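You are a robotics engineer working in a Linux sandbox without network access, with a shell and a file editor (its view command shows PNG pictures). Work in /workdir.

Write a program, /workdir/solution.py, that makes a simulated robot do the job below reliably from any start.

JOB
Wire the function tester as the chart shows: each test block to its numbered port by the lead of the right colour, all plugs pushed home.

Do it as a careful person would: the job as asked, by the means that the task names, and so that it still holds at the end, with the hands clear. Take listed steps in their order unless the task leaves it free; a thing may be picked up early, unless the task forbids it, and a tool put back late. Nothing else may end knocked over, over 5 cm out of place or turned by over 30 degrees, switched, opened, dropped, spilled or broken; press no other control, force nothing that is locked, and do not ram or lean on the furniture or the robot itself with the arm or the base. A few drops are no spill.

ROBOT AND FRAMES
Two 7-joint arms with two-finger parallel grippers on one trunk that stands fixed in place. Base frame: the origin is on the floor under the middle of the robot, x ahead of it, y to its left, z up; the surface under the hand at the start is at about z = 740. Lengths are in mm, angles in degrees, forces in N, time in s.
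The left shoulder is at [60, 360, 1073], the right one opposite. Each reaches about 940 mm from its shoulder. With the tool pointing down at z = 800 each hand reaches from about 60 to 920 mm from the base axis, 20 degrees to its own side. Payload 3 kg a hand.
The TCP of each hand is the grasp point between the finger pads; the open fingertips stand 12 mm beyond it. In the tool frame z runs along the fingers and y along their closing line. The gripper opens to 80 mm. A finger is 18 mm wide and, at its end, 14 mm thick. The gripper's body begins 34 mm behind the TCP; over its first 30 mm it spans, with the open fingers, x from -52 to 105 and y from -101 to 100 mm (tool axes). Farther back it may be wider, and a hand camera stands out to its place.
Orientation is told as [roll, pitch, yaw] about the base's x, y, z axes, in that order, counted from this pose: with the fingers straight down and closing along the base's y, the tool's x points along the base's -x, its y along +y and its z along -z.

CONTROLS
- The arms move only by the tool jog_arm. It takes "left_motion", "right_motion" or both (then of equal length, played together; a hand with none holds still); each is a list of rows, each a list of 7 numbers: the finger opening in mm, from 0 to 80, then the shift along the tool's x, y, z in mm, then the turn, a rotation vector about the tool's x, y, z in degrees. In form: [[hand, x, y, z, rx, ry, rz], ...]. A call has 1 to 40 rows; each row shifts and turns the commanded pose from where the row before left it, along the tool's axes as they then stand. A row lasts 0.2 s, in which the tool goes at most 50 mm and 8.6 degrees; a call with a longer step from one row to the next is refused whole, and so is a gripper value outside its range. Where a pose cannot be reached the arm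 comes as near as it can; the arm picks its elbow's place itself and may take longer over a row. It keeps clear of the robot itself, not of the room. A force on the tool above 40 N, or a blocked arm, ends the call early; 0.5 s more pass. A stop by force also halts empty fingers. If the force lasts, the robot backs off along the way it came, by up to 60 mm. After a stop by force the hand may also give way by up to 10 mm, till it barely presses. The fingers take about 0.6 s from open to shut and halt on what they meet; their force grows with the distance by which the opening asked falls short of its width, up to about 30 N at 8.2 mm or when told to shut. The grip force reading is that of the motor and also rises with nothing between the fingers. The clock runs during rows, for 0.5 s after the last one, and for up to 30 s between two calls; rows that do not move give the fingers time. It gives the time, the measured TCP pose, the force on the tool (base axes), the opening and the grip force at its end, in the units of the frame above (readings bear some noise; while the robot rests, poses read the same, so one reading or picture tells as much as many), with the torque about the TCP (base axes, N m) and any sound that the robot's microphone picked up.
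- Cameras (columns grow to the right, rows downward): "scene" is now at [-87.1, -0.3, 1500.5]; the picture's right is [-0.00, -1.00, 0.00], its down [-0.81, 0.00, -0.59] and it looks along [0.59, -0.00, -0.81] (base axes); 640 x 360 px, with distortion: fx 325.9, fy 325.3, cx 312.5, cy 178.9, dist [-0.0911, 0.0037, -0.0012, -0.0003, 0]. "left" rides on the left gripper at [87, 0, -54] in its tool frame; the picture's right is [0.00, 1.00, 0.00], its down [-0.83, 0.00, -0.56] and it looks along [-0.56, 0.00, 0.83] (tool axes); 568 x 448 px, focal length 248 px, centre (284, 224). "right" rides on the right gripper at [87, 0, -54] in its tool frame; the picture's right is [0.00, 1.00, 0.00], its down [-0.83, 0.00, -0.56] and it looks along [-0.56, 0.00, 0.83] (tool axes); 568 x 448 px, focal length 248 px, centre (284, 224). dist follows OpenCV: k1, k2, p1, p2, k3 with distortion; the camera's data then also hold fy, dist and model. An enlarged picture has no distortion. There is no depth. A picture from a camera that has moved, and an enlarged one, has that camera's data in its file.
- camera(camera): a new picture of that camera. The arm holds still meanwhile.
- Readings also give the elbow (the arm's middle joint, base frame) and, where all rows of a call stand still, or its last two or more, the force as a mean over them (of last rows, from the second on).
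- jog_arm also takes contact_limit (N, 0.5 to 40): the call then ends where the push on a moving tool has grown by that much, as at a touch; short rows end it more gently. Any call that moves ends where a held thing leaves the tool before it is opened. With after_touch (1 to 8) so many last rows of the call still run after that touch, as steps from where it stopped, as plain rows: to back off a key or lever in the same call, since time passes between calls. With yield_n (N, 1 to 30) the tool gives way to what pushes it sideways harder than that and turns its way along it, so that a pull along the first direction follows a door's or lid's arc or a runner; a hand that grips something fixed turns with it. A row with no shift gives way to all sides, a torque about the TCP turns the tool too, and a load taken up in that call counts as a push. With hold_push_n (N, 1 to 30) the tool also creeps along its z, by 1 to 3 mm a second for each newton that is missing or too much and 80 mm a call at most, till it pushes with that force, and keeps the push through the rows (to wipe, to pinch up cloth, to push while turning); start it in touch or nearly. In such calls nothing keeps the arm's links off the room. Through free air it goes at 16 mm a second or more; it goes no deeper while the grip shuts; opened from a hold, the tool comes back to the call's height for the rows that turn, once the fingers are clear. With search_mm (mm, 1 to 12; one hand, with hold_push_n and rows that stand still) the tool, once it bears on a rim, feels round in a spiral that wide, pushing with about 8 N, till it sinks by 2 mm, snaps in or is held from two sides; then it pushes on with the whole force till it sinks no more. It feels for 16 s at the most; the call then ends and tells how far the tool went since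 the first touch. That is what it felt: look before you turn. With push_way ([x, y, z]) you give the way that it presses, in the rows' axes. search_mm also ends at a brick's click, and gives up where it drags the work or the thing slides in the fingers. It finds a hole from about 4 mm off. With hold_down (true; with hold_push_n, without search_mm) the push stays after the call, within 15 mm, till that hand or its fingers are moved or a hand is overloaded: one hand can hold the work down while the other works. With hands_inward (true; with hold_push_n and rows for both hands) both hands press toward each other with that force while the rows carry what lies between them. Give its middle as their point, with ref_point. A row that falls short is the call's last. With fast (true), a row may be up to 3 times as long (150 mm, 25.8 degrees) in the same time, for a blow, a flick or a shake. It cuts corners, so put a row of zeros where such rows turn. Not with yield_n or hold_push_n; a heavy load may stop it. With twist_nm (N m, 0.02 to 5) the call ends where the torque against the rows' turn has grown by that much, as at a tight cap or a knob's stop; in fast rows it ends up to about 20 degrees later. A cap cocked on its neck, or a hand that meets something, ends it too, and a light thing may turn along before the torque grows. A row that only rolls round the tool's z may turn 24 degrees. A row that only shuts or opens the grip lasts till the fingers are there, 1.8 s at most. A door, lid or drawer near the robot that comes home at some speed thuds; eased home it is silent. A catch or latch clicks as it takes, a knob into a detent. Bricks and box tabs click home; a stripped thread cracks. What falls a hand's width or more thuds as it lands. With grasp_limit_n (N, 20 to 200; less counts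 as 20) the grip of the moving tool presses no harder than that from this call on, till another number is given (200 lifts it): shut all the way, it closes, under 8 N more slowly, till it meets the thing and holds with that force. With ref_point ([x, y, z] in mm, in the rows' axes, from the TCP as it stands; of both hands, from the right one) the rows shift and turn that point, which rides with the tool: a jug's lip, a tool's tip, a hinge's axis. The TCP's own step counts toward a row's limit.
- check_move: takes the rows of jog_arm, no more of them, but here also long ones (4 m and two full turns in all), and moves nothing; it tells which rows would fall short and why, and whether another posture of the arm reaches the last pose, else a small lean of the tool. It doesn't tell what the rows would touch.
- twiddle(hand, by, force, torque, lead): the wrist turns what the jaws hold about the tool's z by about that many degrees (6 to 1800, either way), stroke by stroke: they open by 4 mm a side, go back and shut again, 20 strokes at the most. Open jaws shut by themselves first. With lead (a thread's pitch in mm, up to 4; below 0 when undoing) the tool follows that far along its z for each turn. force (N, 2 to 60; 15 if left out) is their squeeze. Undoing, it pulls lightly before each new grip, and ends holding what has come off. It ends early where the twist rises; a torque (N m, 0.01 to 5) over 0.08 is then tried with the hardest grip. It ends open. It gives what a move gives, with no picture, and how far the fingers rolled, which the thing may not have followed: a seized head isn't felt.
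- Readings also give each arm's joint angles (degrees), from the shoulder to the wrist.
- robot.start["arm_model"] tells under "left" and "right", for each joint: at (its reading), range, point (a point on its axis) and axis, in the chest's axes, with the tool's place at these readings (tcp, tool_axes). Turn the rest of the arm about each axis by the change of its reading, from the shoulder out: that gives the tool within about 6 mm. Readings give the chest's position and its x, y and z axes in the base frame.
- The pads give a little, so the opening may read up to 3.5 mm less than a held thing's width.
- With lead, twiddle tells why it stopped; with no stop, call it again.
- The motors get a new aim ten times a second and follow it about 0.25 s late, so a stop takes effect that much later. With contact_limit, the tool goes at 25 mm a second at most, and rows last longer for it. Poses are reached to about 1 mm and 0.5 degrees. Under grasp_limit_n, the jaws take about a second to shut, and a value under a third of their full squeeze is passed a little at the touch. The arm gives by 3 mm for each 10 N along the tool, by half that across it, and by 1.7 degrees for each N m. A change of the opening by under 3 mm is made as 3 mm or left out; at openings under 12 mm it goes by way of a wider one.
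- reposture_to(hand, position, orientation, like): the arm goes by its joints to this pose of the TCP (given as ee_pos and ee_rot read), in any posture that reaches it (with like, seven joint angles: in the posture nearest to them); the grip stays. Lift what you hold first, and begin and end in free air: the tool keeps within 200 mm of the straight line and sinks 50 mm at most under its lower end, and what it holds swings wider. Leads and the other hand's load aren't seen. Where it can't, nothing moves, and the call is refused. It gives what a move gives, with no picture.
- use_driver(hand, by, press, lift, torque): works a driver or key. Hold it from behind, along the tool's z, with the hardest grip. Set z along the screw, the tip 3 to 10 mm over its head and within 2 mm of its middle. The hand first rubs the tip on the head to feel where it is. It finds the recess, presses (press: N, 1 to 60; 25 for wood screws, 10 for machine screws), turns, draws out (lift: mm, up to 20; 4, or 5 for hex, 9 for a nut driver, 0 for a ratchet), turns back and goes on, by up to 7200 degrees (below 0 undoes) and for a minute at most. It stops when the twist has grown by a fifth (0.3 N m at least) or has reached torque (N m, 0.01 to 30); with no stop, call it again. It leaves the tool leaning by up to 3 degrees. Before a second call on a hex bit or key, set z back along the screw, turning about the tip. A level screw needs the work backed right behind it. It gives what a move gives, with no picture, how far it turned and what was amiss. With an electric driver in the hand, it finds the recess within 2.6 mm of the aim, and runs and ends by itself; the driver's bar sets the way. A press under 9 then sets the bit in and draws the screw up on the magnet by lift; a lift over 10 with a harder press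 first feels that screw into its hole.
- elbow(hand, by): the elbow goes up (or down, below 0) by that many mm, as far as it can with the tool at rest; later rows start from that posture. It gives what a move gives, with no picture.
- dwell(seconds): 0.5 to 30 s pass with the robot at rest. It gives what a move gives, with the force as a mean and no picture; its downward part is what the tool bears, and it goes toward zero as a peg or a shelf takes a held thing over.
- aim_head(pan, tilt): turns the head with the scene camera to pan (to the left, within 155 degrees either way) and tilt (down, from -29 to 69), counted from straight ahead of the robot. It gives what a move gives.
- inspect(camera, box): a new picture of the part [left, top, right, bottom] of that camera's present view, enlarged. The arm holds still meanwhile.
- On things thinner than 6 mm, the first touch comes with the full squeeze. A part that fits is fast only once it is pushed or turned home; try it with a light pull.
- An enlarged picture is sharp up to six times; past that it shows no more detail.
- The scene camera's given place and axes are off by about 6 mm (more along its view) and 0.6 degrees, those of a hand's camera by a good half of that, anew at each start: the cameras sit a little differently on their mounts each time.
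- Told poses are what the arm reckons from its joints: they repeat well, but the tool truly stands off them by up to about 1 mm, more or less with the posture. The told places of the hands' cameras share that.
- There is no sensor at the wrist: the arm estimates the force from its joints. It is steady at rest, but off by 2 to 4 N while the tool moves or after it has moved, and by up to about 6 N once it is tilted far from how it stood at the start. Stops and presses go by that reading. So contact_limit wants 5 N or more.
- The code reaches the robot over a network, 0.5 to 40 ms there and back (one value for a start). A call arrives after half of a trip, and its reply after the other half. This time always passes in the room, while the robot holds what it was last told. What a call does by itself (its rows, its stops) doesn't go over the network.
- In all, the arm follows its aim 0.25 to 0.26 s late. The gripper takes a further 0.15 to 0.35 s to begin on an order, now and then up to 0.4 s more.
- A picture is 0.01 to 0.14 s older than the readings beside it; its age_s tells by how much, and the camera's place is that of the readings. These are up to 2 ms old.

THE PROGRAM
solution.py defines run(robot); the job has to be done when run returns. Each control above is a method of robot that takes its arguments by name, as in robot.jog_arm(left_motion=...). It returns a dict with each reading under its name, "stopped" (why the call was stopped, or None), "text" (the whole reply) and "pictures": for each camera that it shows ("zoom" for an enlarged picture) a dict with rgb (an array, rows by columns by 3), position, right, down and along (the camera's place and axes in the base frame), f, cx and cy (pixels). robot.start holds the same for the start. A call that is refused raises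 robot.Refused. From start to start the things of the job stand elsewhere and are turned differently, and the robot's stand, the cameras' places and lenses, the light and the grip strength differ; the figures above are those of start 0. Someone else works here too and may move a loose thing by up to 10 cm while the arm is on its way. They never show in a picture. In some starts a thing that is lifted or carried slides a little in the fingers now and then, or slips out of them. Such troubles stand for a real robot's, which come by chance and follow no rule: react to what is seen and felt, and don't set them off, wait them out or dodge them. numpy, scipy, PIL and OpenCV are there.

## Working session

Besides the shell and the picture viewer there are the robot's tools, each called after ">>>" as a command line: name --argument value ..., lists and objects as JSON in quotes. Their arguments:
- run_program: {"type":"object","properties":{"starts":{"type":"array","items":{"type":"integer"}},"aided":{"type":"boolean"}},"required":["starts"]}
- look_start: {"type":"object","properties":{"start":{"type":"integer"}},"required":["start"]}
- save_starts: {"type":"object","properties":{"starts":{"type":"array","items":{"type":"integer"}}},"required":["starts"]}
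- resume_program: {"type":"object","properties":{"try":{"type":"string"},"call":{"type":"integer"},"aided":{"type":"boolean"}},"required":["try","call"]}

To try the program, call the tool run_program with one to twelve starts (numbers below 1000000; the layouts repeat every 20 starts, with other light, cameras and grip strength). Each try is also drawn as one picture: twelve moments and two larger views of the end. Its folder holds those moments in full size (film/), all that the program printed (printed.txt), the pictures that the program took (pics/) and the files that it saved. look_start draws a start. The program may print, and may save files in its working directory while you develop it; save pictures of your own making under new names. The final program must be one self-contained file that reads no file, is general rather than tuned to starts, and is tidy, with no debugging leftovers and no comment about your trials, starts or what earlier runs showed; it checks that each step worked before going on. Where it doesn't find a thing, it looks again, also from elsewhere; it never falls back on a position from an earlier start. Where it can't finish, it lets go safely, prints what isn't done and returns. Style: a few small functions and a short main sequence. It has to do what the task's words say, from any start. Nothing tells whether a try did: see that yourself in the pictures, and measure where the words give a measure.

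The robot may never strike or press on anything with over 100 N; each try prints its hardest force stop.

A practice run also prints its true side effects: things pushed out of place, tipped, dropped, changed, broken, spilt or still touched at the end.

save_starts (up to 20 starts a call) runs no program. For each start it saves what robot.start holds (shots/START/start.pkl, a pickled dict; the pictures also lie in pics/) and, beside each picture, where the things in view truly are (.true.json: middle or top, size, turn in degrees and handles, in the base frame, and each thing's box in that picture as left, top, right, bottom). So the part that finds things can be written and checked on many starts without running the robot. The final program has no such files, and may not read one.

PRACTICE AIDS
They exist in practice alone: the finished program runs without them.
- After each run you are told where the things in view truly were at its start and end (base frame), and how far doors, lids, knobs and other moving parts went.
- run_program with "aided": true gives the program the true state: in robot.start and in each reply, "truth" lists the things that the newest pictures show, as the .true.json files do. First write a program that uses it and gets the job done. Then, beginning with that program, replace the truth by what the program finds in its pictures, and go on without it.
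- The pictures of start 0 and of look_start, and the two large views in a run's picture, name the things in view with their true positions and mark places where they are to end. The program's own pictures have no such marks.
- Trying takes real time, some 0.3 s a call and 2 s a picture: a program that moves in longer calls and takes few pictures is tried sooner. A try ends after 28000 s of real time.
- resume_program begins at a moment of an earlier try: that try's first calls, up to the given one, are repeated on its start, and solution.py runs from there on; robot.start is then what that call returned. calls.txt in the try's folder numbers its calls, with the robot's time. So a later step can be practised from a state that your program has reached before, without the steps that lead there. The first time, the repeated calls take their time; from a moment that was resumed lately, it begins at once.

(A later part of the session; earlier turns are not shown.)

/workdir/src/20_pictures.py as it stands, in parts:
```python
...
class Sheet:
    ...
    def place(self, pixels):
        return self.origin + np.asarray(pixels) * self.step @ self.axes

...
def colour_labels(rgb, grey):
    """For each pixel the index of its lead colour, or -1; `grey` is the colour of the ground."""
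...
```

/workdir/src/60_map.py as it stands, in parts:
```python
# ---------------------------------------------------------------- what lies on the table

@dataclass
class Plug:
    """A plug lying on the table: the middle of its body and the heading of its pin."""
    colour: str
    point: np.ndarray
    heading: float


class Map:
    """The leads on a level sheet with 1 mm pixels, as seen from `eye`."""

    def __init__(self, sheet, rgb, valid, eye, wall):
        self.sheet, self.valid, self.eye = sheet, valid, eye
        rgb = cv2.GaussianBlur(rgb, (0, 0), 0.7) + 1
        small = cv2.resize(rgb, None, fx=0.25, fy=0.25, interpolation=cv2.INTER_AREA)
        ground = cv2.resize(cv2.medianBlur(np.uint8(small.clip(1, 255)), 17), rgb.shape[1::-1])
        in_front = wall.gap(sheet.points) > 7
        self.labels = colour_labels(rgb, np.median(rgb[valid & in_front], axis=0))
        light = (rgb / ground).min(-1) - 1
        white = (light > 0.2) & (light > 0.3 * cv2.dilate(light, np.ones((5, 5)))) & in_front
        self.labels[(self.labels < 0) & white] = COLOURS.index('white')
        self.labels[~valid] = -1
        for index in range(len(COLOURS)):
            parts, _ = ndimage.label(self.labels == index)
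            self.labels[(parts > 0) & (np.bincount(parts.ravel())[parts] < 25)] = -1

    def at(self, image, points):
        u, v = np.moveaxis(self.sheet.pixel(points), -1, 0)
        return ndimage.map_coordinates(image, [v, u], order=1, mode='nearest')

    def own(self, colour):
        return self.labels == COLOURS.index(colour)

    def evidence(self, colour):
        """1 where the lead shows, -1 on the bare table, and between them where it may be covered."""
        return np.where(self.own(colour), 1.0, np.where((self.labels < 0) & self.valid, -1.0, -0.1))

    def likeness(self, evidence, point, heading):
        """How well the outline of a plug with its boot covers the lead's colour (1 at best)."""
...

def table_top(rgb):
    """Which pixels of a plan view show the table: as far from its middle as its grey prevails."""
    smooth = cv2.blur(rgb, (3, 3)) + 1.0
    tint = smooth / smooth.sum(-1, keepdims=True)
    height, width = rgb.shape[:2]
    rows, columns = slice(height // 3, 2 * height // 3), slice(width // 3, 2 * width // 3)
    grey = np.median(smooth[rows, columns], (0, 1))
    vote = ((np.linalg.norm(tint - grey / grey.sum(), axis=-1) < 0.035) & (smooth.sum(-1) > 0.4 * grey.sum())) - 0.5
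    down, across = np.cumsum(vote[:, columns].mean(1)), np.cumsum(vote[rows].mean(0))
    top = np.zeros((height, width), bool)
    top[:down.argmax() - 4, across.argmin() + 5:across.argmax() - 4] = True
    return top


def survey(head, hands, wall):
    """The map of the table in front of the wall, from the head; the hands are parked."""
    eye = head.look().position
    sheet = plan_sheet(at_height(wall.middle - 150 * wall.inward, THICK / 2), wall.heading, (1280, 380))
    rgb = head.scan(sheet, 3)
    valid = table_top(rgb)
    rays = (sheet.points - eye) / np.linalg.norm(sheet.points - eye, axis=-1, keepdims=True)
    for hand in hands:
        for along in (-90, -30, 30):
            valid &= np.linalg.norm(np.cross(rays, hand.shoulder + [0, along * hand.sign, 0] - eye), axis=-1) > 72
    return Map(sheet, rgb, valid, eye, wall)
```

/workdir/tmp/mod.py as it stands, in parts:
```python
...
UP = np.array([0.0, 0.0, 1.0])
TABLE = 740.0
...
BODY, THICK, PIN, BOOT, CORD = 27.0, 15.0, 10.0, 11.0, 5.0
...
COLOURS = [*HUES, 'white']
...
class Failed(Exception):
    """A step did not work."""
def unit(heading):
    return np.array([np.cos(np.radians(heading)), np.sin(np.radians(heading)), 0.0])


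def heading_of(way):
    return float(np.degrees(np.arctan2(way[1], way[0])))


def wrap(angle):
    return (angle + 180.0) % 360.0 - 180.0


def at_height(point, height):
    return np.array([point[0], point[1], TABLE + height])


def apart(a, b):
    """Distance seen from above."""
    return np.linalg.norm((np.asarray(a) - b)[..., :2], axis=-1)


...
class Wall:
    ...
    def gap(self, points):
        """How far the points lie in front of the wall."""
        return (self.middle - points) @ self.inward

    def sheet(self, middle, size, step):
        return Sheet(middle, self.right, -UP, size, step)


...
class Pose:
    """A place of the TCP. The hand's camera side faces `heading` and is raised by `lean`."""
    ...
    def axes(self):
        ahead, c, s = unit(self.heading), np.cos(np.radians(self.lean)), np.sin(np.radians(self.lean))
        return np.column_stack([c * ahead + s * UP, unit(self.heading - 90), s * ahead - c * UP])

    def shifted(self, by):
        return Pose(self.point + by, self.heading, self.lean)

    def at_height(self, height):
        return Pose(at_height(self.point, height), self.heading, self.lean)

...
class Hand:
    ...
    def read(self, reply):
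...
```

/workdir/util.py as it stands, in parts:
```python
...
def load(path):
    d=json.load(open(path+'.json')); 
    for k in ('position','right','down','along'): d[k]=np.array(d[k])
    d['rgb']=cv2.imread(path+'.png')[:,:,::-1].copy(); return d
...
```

View /workdir/tmp/a.png

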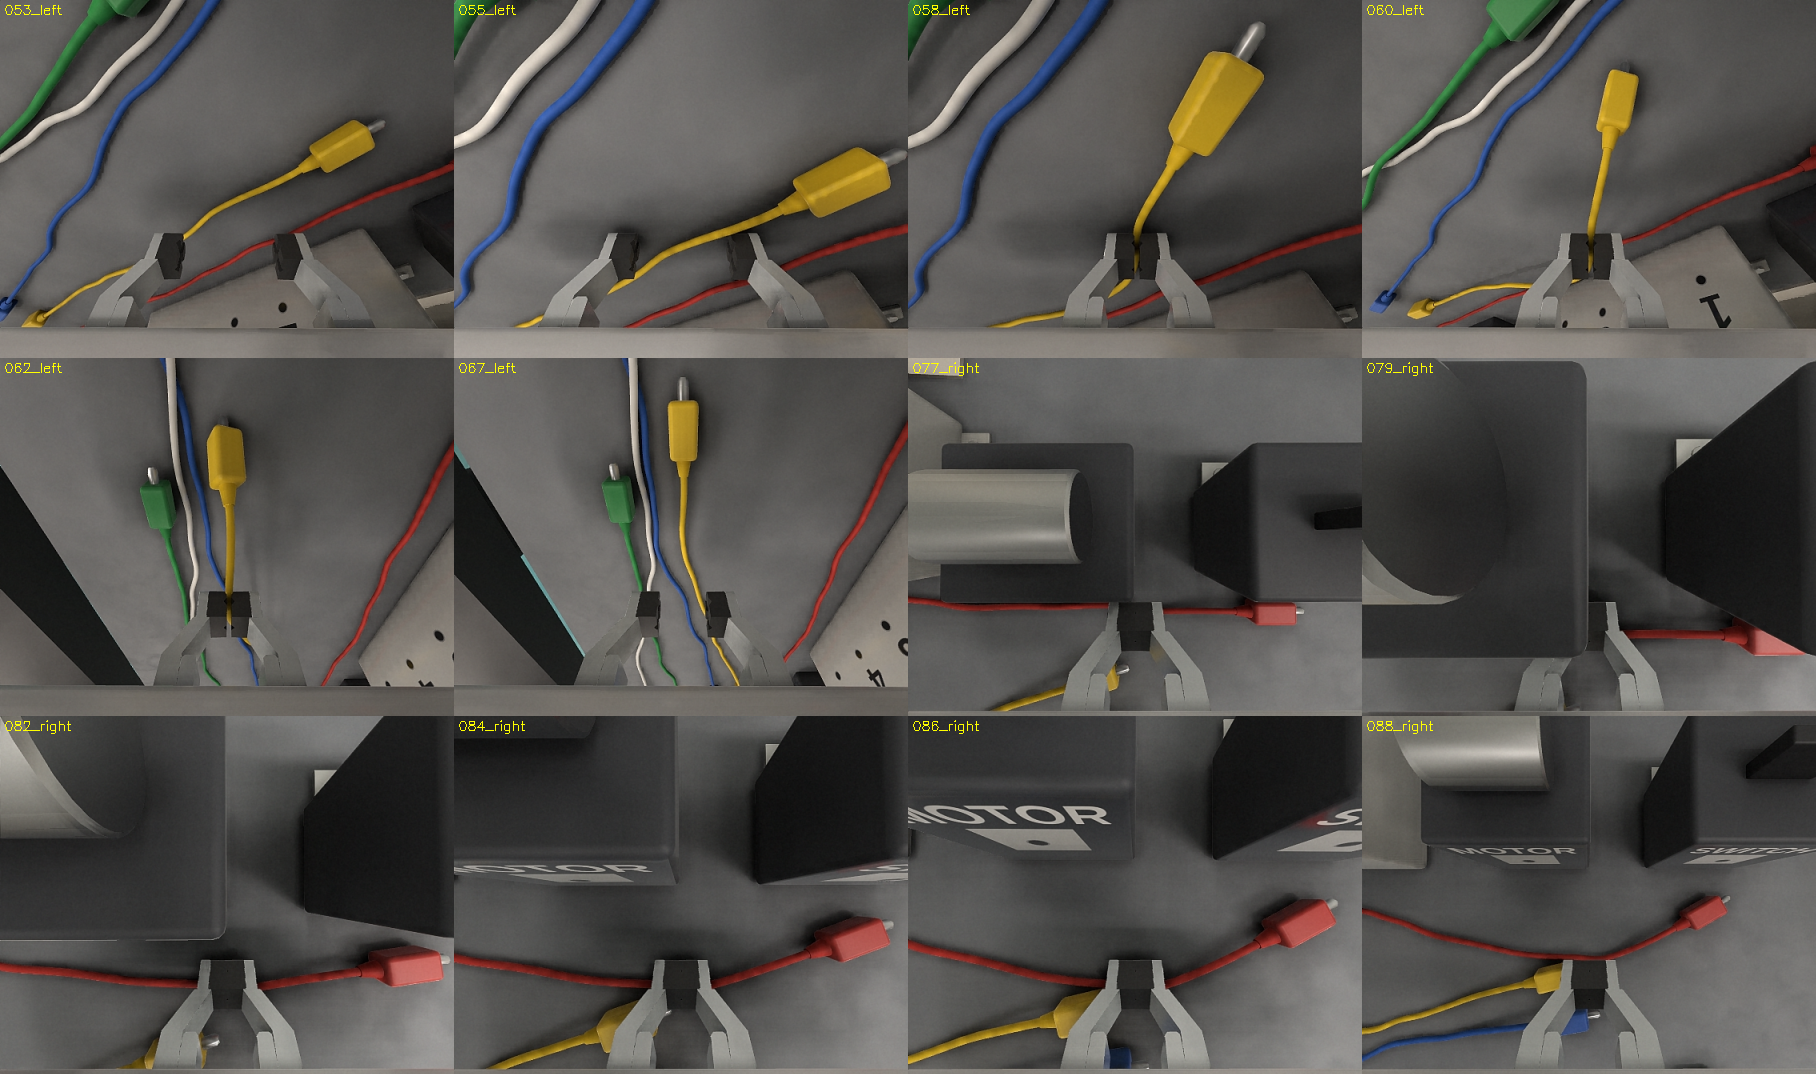

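View /workdir/runs/012_start3/end.png

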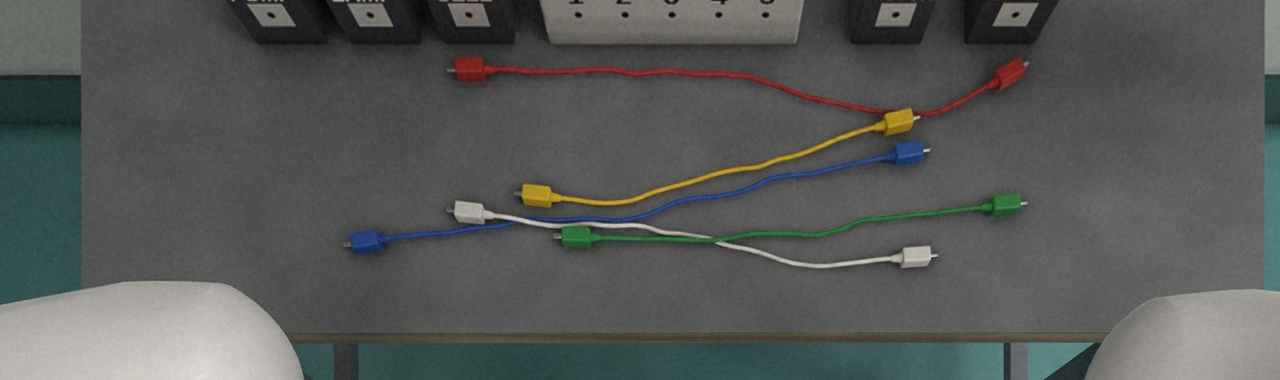

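```bash
cd /workdir && grep -rh -A3 "check_move" runs/00[3-7]_start0/calls.txt runs/010_start0/calls.txt | head -20; grep -rh "reach\|short" runs/00[2-7]_*/printed.txt runs/010*/printed.txt | head -8 | cut -c1-600; tail -12 runs/010_start0/printed.txt | cut -c1-900; python3 -c "
import pickle
d=pickle.load(open('shots/0/start.pkl','rb')); print(d.keys()); print([j['range'] for j in d['arm_model']['left']['joints']] if 'joints' in d['arm_model']['left'] else d['arm_model']['left'])"
```

```text
17 21.0 s check_move
18 21.0 s check_move
19 23.3 s jog_arm
20 23.3 s inspect
left hand would fall short: row 1, 2, 3 (row 1: the arm would meet the robot's body; short by 149.0 mm and 0.0 degrees; no clear posture reaches the last pose from here) dict_keys(['stopped', 'text', 'left hand would fall short', 'truth', 'pictures'])
every row is in reach dict_keys(['stopped', 'text', 'every row is in reach', 'truth', 'pictures'])
l [505.7 300.9 779.1] [0.0, 34.9, -180.0] F [0.6, 1.9, 1.1] w 0.0 [ 109  -52 -118  147 -141   40  -75] 
l [506.7 301.2 770.2] [0.0, 34.8, -179.9] F [0.9, 1.2, 3.5] w 0.0 [ 110  -53 -120  146 -142   41  -74] stopped in row 7 (left hand): the force on the tool changed 
l [462.7 301.4 772.9] [-0.3, 35.8, 179.8] F [7.2, 0.9, 15.4] w 0.0 [ 106  -51 -118  154 -147   44  -70] 
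[([512.0, 301.0, 747.0], -122.0, 90), ([494.0, -70.0, 747.0], -70.0, 90)]
l [416.1 301.3 768.2] [0.2, 34.6, -180.0] F [1.7, 0.9, 0.6] w 0.0 [ 102  -49 -118  160 -150   45  -67] 
[([512.0, 301.0, 747.0], -122.0, 90), ([494.0, -70.0, 747.0], -70.0, 90)]
l [371.8 301.2 767.2] [0.2, 34.7, -180.0] F [1.8, 1.4, 0.8] w 0.0 [  98  -47 -118  167 -155   48  -64] 
[([512.0, 301.0, 747.0], -122.0, 90), ([494.0, -70.0, 747.0], -70.0, 90)]
l [371.5 301.6 827.5] [0.1, 34.9, -179.7] F [0.1, 2.0, 0.1] w 0.0 [ 132    2 -122  164 -164   18   -6] 
left hand would fall short: row 1, 2, 3 (row 1: the arm would meet the robot's body; short by 149.0 mm and 0.0 degrees; no clear posture reaches the last pose from here) dict_keys(['stopped', 'text', 'left hand would fall short', 'truth', 'pictures'])
every row is in reach dict_keys(['stopped', 'text', 'every row is in reach', 'truth', 'pictures'])
l [418.9 446.4 968.8] [7.5, 13.8, -123.1] F [1.0, 0.1, -1.0] w 0.0 [  93   12 -111  137 -164  -33   27] 
dict_keys(['stopped', 'text', 'clock', 'left_ee_pos', 'left_ee_rot', 'left_wrist_force', 'left_ft_torque', 'left_width', 'left_gripper_force', 'left_joint angles', 'left_elbow', 'right_ee_pos', 'right_ee_rot', 'right_wrist_force', 'right_ft_torque', 'right_width', 'right_gripper_force', 'right_joint angles', 'right_elbow', 'chest position', 'chest axes', 'head pan, tilt', 'pictures', 'arm_model'])
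{'at': [4.76, -15.07, 5.73, 139.05, 1.79, 55.94, 9.32], 'range': [[-164.0, 164.0], [-99.0, 99.0], [-164.0, 164.0], [6.0, 174.0], [-164.0, 164.0], [-33.0, 179.0], [-209.0, 119.0]], 'point': [[60.0, 360.0, 0.0], [60.0, 360.0, 0.0], [-21.9, 366.8, 305.1], [56.5, 352.0, 326.5], [415.6, 290.6, 179.8], [415.6, 290.6, 179.8], [502.5, 276.4, 72.9]], 'axis': [[0.0, 0.0, -1.0], [0.083, 0.9965, 0.0], [0.259, -0.0216, -0.9656], [0.1787, 0.9836, 0.026], [-0.8177, 0.1338, 0.5598], [0.1615, 0.9869, 0.0], [-0.0003, 0.0, 1.0]], 'slides': [False, False, False, False, False, False, False], 'tcp': [502.5, 276.4, -27.1], 'tool_axes': [[-1.0, -0.0005, -0.0003], [-0.0005, 1.0, 0.0], [0.0003, 0.0, -1.0]]}
```

```bash
cd /workdir && python3 - <<'E'
s=open('/workdir/src/60_map.py').read()
tt=s[s.index('def table_top'):]
tt=tt.replace("150 * wall.inward, THICK / 2)","150 * wall.inward, CORD / 2)")
new='''# ---------------------------------------------------------------- what lies on the table

@dataclass
class Plug:
    """A plug lying on the table: the middle of its body and the heading of its pin."""
    point: np.ndarray
    heading: float


class Map:
    """The leads on a level sheet with 1 mm pixels, as seen from `eye`."""

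    def __init__(self, sheet, rgb, valid, eye, wall):
        self.sheet, self.valid, self.eye = sheet, valid, eye
        rgb = cv2.GaussianBlur(rgb, (0, 0), 0.7) + 1
        small = cv2.resize(rgb, None, fx=0.25, fy=0.25, interpolation=cv2.INTER_AREA)
        ground = cv2.resize(cv2.medianBlur(np.uint8(small.clip(1, 255)), 17), rgb.shape[1::-1])
        in_front = wall.gap(sheet.points) > 3
        self.labels = colour_labels(rgb, np.median(rgb[valid & in_front], axis=0))
        light = (rgb / ground).min(-1) - 1
        white = (light > 0.2) & (light > 0.3 * cv2.dilate(light, np.ones((5, 5)))) & in_front
        self.labels[(self.labels < 0) & white] = COLOURS.index('white')
        self.labels[~valid] = -1
        for index in range(len(COLOURS)):
            parts, _ = ndimage.label(self.labels == index)
            self.labels[(parts > 0) & (np.bincount(parts.ravel())[parts] < 40)] = -1

    def pixel(self, points):
        """Where the points show on the sheet."""
        rays = points - self.eye
        return self.sheet.pixel(self.eye + rays * (self.sheet.origin[2] - self.eye[2]) / rays[..., 2:])

    def at(self, image, points):
        u, v = np.moveaxis(self.pixel(points), -1, 0)
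        return ndimage.map_coordinates(image, [v, u], order=1, mode='nearest')

    def own(self, colour):
        return self.labels == COLOURS.index(colour)

    def evidence(self, colour):
        """1 where the lead shows, -1 on the bare table, and between them where it may be covered."""
        return np.float32(np.where(self.own(colour), 1, np.where((self.labels < 0) & self.valid, -1, -0.1)))

    def clearances(self, colour):
        """Two pictures of distances: to any other lead, and to any other lead's plug."""
        others = [np.uint8(self.own(other)) for other in COLOURS if other != colour]
        plugs = [cv2.morphologyEx(mask, cv2.MORPH_OPEN, cv2.getStructuringElement(cv2.MORPH_ELLIPSE, (11, 11))) for mask in others]
        return [cv2.distanceTransform(np.uint8(sum(masks) == 0), cv2.DIST_L2, 5).clip(0, 500) for masks in (others, plugs)]

    def likeness(self, evidence, point, heading):
        """How well the outline of a plug with its boot covers the lead's colour (1 at best)."""
        ahead, aside = unit(heading), unit(heading + 90)
        body = [point + a * BODY / 2 * ahead + b * THICK / 2 * aside + c * THICK / 2 * UP
                for a in (-1, 1) for b in (-1, 1) for c in (-1, 1)]
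        boot = [point - a * ahead + b * w * aside for a, w in ((BODY / 2, 4), (BODY / 2 + BOOT + 8, 2)) for b in (-1, 1)]
        middle = np.round(self.pixel(point))
        outline = np.zeros((81, 81), np.uint8)
        for corners in (body, boot):
            pixels = np.int32(16 * (self.pixel(np.array(corners)) - middle + 40))
            cv2.fillConvexPoly(outline, cv2.convexHull(pixels), 255, cv2.LINE_AA, 4)
        return (cv2.getRectSubPix(evidence, (81, 81), tuple(middle)) * outline).sum() / outline.sum()

    def plugs(self, colour):
        """The plugs of that colour, the clearest first."""
        evidence = self.evidence(colour)
        density = cv2.GaussianBlur(np.float32(self.own(colour)), (0, 0), 6)
        fits = []
        for peak in np.argwhere((density > 0.45) & (density == ndimage.maximum_filter(density, 15))):
            below = self.sheet.place(peak[::-1])
            start = self.eye + (below - self.eye) * (TABLE + THICK / 2 - self.eye[2]) / (below[2] - self.eye[2])

            def misfit(x):
                return -self.likeness(evidence, start + [x[0], x[1], 0], x[2])
            x = np.array(min(([0.0, 0.0, heading] for heading in range(0, 360, 10)), key=misfit))
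            simplex = x + np.vstack([np.zeros(3), np.diag([2, 2, 8])])
            fit = minimize(misfit, x, method='Nelder-Mead', options={'initial_simplex': simplex, 'xatol': 0.2})
            fits.append((fit.fun, Plug(start + [*fit.x[:2], 0], wrap(fit.x[2]))))
        found = []
        for misfit, plug in sorted(fits, key=lambda fit: fit[0]):
            if misfit < -0.25 and all(apart(plug.point, other.point) > THICK for other in found):
                found.append(plug)
        return found

    def trace(self, colour, point, heading):
        """Follow a cord from that point on; its course as points 5 mm apart."""
        evidence = cv2.GaussianBlur(self.evidence(colour), (0, 0), 1.2)
        course, turns = [self.sheet.place(self.pixel(point))], np.arange(-40, 41, 4)
        while len(course) < 130:
            ways = np.array([unit(heading + turn) for turn in turns])
            rays = self.at(evidence, course[-1] + ways[:, None] * np.arange(3, 22, 2)[:, None]).mean(1)
            best = np.argmax(rays - abs(turns) / 200)
            if rays[best] < -0.35:
                break
            heading += turns[best]
            course.append(course[-1] + 5 * ways[best])
        seen = np.flatnonzero(self.at(evidence, np.array(course)) > 0)
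        return np.array(course[:seen[-1] + 1 if len(seen) else 1])

    def cord_near(self, colour, point, heading):
        """The middle of the cord that runs close by that point with about that heading."""
        evidence = cv2.GaussianBlur(self.evidence(colour), (0, 0), 2)
        middles = point + np.arange(-8, 8.1, 0.5)[:, None] * unit(heading + 90)
        strength = self.at(evidence, middles[:, None] + np.arange(-6, 7, 2)[:, None] * unit(heading)).mean(1)
        if strength.max() < -0.1:
            raise Failed(f'the {colour} cord is no longer there')
        return middles[strength.argmax()]


'''
open('/workdir/src/60_map.py','w').write(new+tt)
E
cat > src/70_plan.py <<'E'
# ---------------------------------------------------------------- what to do next

@dataclass
class End:
    """A loose end of a lead: its plug if that shows, its cord from there on, and the socket that it is for."""
    colour: str
    plug: Plug
    course: np.ndarray
    socket: int


@dataclass
class Step:
    """Something that a hand can do with an end, from `pose` to `goal`."""
    cost: float
    action: object
    hand: Hand
    end: End
    opening: float
    pose: Pose
    goal: Pose


@lru_cache
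def hand_outline(opening):
    """Points on the fingers, the body and the camera of a hand, in its tool frame."""
    lines = []
    for x, y in product((-1, 1), repeat=2):
        lines += [[(9 * x, y * opening / 2, 12), (9 * x, y * (opening / 2 + 14), 12), (11 * x, y * (opening / 2 + 26), -23)],
                  [(18 * x, 101 * y, -35), (32 * x, 101 * y, -95), (45 * x, 0, -113)],
                  [(-18, 16 * y, -35), (-52, 16 * y, -45), (-52, 16 * y, -81)],
                  [(32, 13 * y, -80), (73, 13 * y, -64), (92, 13 * y, -50), (105, 13 * y, -65)]]
        lines += [[(half * x, 0, z), (half * x, 101 * y, z)] for half, z in ((18, -35), (23, -55), (27, -75))]
    return np.vstack([np.linspace(a, b, int(np.linalg.norm(np.subtract(a, b)) / 9) + 2)
                      for line in lines for a, b in zip(line, line[1:])])


def over_table(point, heading, lean, clearance):
    """The pose over that point in which the fingertips clear the table by so much."""
    tip = 12 * np.cos(np.radians(lean)) + 9 * abs(np.sin(np.radians(lean)))
    return Pose(at_height(point, tip + clearance), heading, lean)


class Bench:
    """The fixture, the wiring that is asked for, and how far it has come."""

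    def __init__(self, wall, wiring, blocks, ports):
        self.wall, self.wiring, self.seated = wall, wiring, set()
        self.axes = np.column_stack([wall.right, wall.inward, UP])
        self.boxes = [self.box(wall.sockets[ports].mean(0), 127, 0, 150, 103)]
        for socket in wall.sockets[blocks]:
            self.boxes += [self.box(socket, 39, 0, 62, 77), self.box(socket, 32, 10, 55, 106)]

    def box(self, point, half_width, near, far, height):
        return at_height(point, 0) @ self.axes + [[-half_width, near, -50], [half_width, far, height]]

    def room(self, pose, opening):
        """How far a hand in that pose stays from the fixture and the seated plugs."""
        boxes = np.array(self.boxes + [self.box(self.wall.sockets[s], 9, -40, 0, 48) for s in self.seated])
        points = ((pose.point + hand_outline(opening) @ pose.axes.T) @ self.axes)[:, None]
        return np.maximum(boxes[:, 0] - points, points - boxes[:, 1]).max(-1).min()

    def partner(self, end):
        """The socket of the lead's other end."""
        return sum(self.wiring[end.colour]) - end.socket

    def ends(self, table, colour):
        """The loose ends of that lead."""
        sockets = [socket for socket in self.wiring[colour] if socket not in self.seated]
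        plugs = [plug for plug in table.plugs(colour) if self.wall.gap(plug.point) > 12
                 or all(apart(plug.point, self.wall.sockets[socket]) > 45 for socket in self.seated)][:len(sockets)]
        ends = [(plug, table.trace(colour, plug.point - (BODY / 2 + BOOT) * unit(plug.heading), plug.heading + 180)) for plug in plugs]
        if len(ends) == 1 and len(sockets) == 2:
            ends.append((None, ends[0][1][::-1]))
        elif not ends and len(sockets) == 1:
            boot = self.wall.sockets[sum(self.wiring[colour]) - sockets[0]] - (BODY + BOOT) * self.wall.inward
            ends.append((None, table.trace(colour, boot, self.wall.heading + 180)[::-1]))
        ends.sort(key=lambda end: end[1][0] @ self.wall.right)
        return [End(colour, *end, socket) for end, socket in zip(ends, sockets)]

    def seat(self, socket, held):
        """The pose in which a plug that was taken in the pose `held` is home in that socket."""
        point = self.wall.sockets[socket] - (BODY / 2 + GRIP_BACK) * self.wall.inward
        return Pose(point + (held.point[2] - TABLE - THICK / 2) * UP, self.wall.heading, held.lean)


def plug_grip(table, clearances, plug, hand):
    """The pose that takes the plug: deep if the table is bare beside it, else over the cords; None if it is boxed in."""
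    cords, plugs = clearances
    ahead, middle = unit(plug.heading), plug.point - GRIP_BACK * unit(plug.heading)
    pads = at_height(middle, CORD / 2) + np.linspace(-22, 22, 12)[:, None] * unit(plug.heading + 90)
    spine = plug.point + np.linspace(-24, 8, 17)[:, None] * ahead + 5 * UP
    if table.at(cords, spine).min() < 1 or table.at(plugs, pads + 5 * UP).min() < 12:
        return None
    return over_table(middle, hand.turned(plug.heading), GRIP_LEAN, 1.5 if table.at(cords, pads).min() > 11 else CORD + 1)


def plugging_steps(bench, table, clearances, end, hand):
    pose = end.plug and plug_grip(table, clearances, end.plug, hand)
    if pose and abs(pose.heading) < 200 and bench.room(pose, GRIP_OPENING) > 3:
        seat = bench.seat(end.socket, pose)
        cost = (0.5 * bench.wall.gap(pose.point) + 0.2 * abs(pose.heading) + 0.1 * apart(hand.shoulder, seat.point)
                + 0.1 * apart(seat.point, end.course[-1]) + 5 * pose.point[2] - 5 * TABLE)
        yield Step(cost - 200 * (bench.partner(end) in bench.seated), plug_in, hand, end, GRIP_OPENING, pose, seat)


def cord_places(end):
    """Places along the cord: their distance from the plug's boot, the point and the heading toward the plug."""
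    for i in range(6, min(int(0.6 * len(end.course)), len(end.course) - 3), 2):
        yield 5.0 * i, end.course[i], heading_of(end.course[i - 3] - end.course[i + 3])


def free_place(bench, table, clearances, end, heading, trail):
    """Where to put down a cord, held `trail` behind its plug, so that the plug lies free with that heading."""
    cords, plugs = clearances
    places = table.sheet.points[::8, ::8].reshape(-1, 3)
    holds, gaps = places - trail * unit(heading), bench.wall.gap(places)
    pads = places[:, None] + np.linspace(-25, 25, 6)[:, None] * unit(heading + 90)
    inside = ndimage.distance_transform_edt(np.pad(table.valid, 1))[1:-1, 1:-1]
    cost = (0.4 * apart(places, end.course[0] + (BODY / 2 + BOOT) * unit(heading))
            + 4 * np.clip(18 - table.at(cords, pads).min(1), 0, None)
            + 10 * np.clip(48 - table.at(plugs, places), 0, None) + 5 * np.clip(25 - table.at(plugs, holds), 0, None)
            + 10 * np.clip(45 - np.minimum(table.at(inside, places), table.at(inside, holds)), 0, None)
            + 10 * np.clip((160 if bench.seated else 135) - np.minimum(gaps, bench.wall.gap(holds)), 0, None)
            + 10 * np.clip(45 - apart(places, end.course[0] + (BODY / 2 + BOOT) * unit(heading)), 0, None))
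    if bench.partner(end) in bench.seated:
        cost += 50 * np.clip(apart(holds, end.course[-1]) - (5 * len(end.course) - trail - 20), 0, None)
    return holds[cost.argmin()]


def pinching_steps(bench, table, clearances, end, hand):
    """Ways to take the cord. Near the wall the fingers have to close at a skew to it."""
    cords, plugs = clearances
    for length, point, heading in cord_places(end):
        for skew, flip, lean in product((0, 25, -25, 40, -40, 50, -50, 60, -60), (0, 180), (0, 9, -9)):
            opening = round(28 * np.tan(np.radians(abs(skew))) + 20)
            pose = over_table(point, hand.turned(heading + skew + flip), lean, 0.7)
            pads = point + np.linspace(-1, 1, 15)[:, None] * (opening / 2 + 7) * pose.axes[:, 1]
            if abs(pose.heading) > 235 or table.at(cords, pads).min() < 11.5 or table.at(plugs, pads).min() < 16:
                continue
            if bench.room(pose, opening) > 3:
                swing = wrap(90 * np.sign(bench.partner(end) - end.socket) + bench.wall.heading - heading)
                goal = over_table(point, pose.heading - skew + np.clip(swing, -50, 50), 0, 9)
                cost = (0.6 * abs(length - 45) + 0.7 * abs(skew) + abs(lean) + 0.1 * apart(hand.shoulder, point)
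                        + 20 * (unit(heading + skew) @ bench.wall.inward > 0.3) + max(abs(goal.heading) - 180, 0) + 0.1 * flip)
                step = Step(cost, lay_out, hand, end, opening, pose, goal)
                step.length, step.cord_heading, step.flip = length, heading, flip
                yield step


def raking_steps(bench, table, clearances, end, hand):
    """Ways to set the shut fingers down between the wall and the cord, and draw it out."""
    for length, point, heading in cord_places(end):
        draw = 85 - bench.wall.gap(point)
        if draw < 15 or abs(unit(heading) @ bench.wall.inward) > 0.6:
            continue
        path = point - np.linspace(-18, draw + 10, 12)[:, None] * bench.wall.inward
        clutter = np.clip(20 - table.at(clearances[0], path), 0, None).mean() + np.clip(22 - table.at(clearances[1], path), 0, None).mean()
        for behind, (turn, lean) in product((9, 6, 3), ((180, -10), (180, -20), (180, -28), (0, 35), (0, 44))):
            pose = over_table(point + behind * bench.wall.inward, hand.turned(bench.wall.heading + turn), lean, 0.7)
            if bench.room(pose, 0) > 1.5:
                cost = 0.3 * abs(length - 90) + 10 * clutter + 8 * (9 - behind) + abs(lean) + 0.1 * apart(hand.shoulder, point)
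                yield Step(cost + 120, rake, hand, end, 0, pose, pose.shifted(-(draw + behind) * bench.wall.inward))
                break
E
```

```text
(no output)
```

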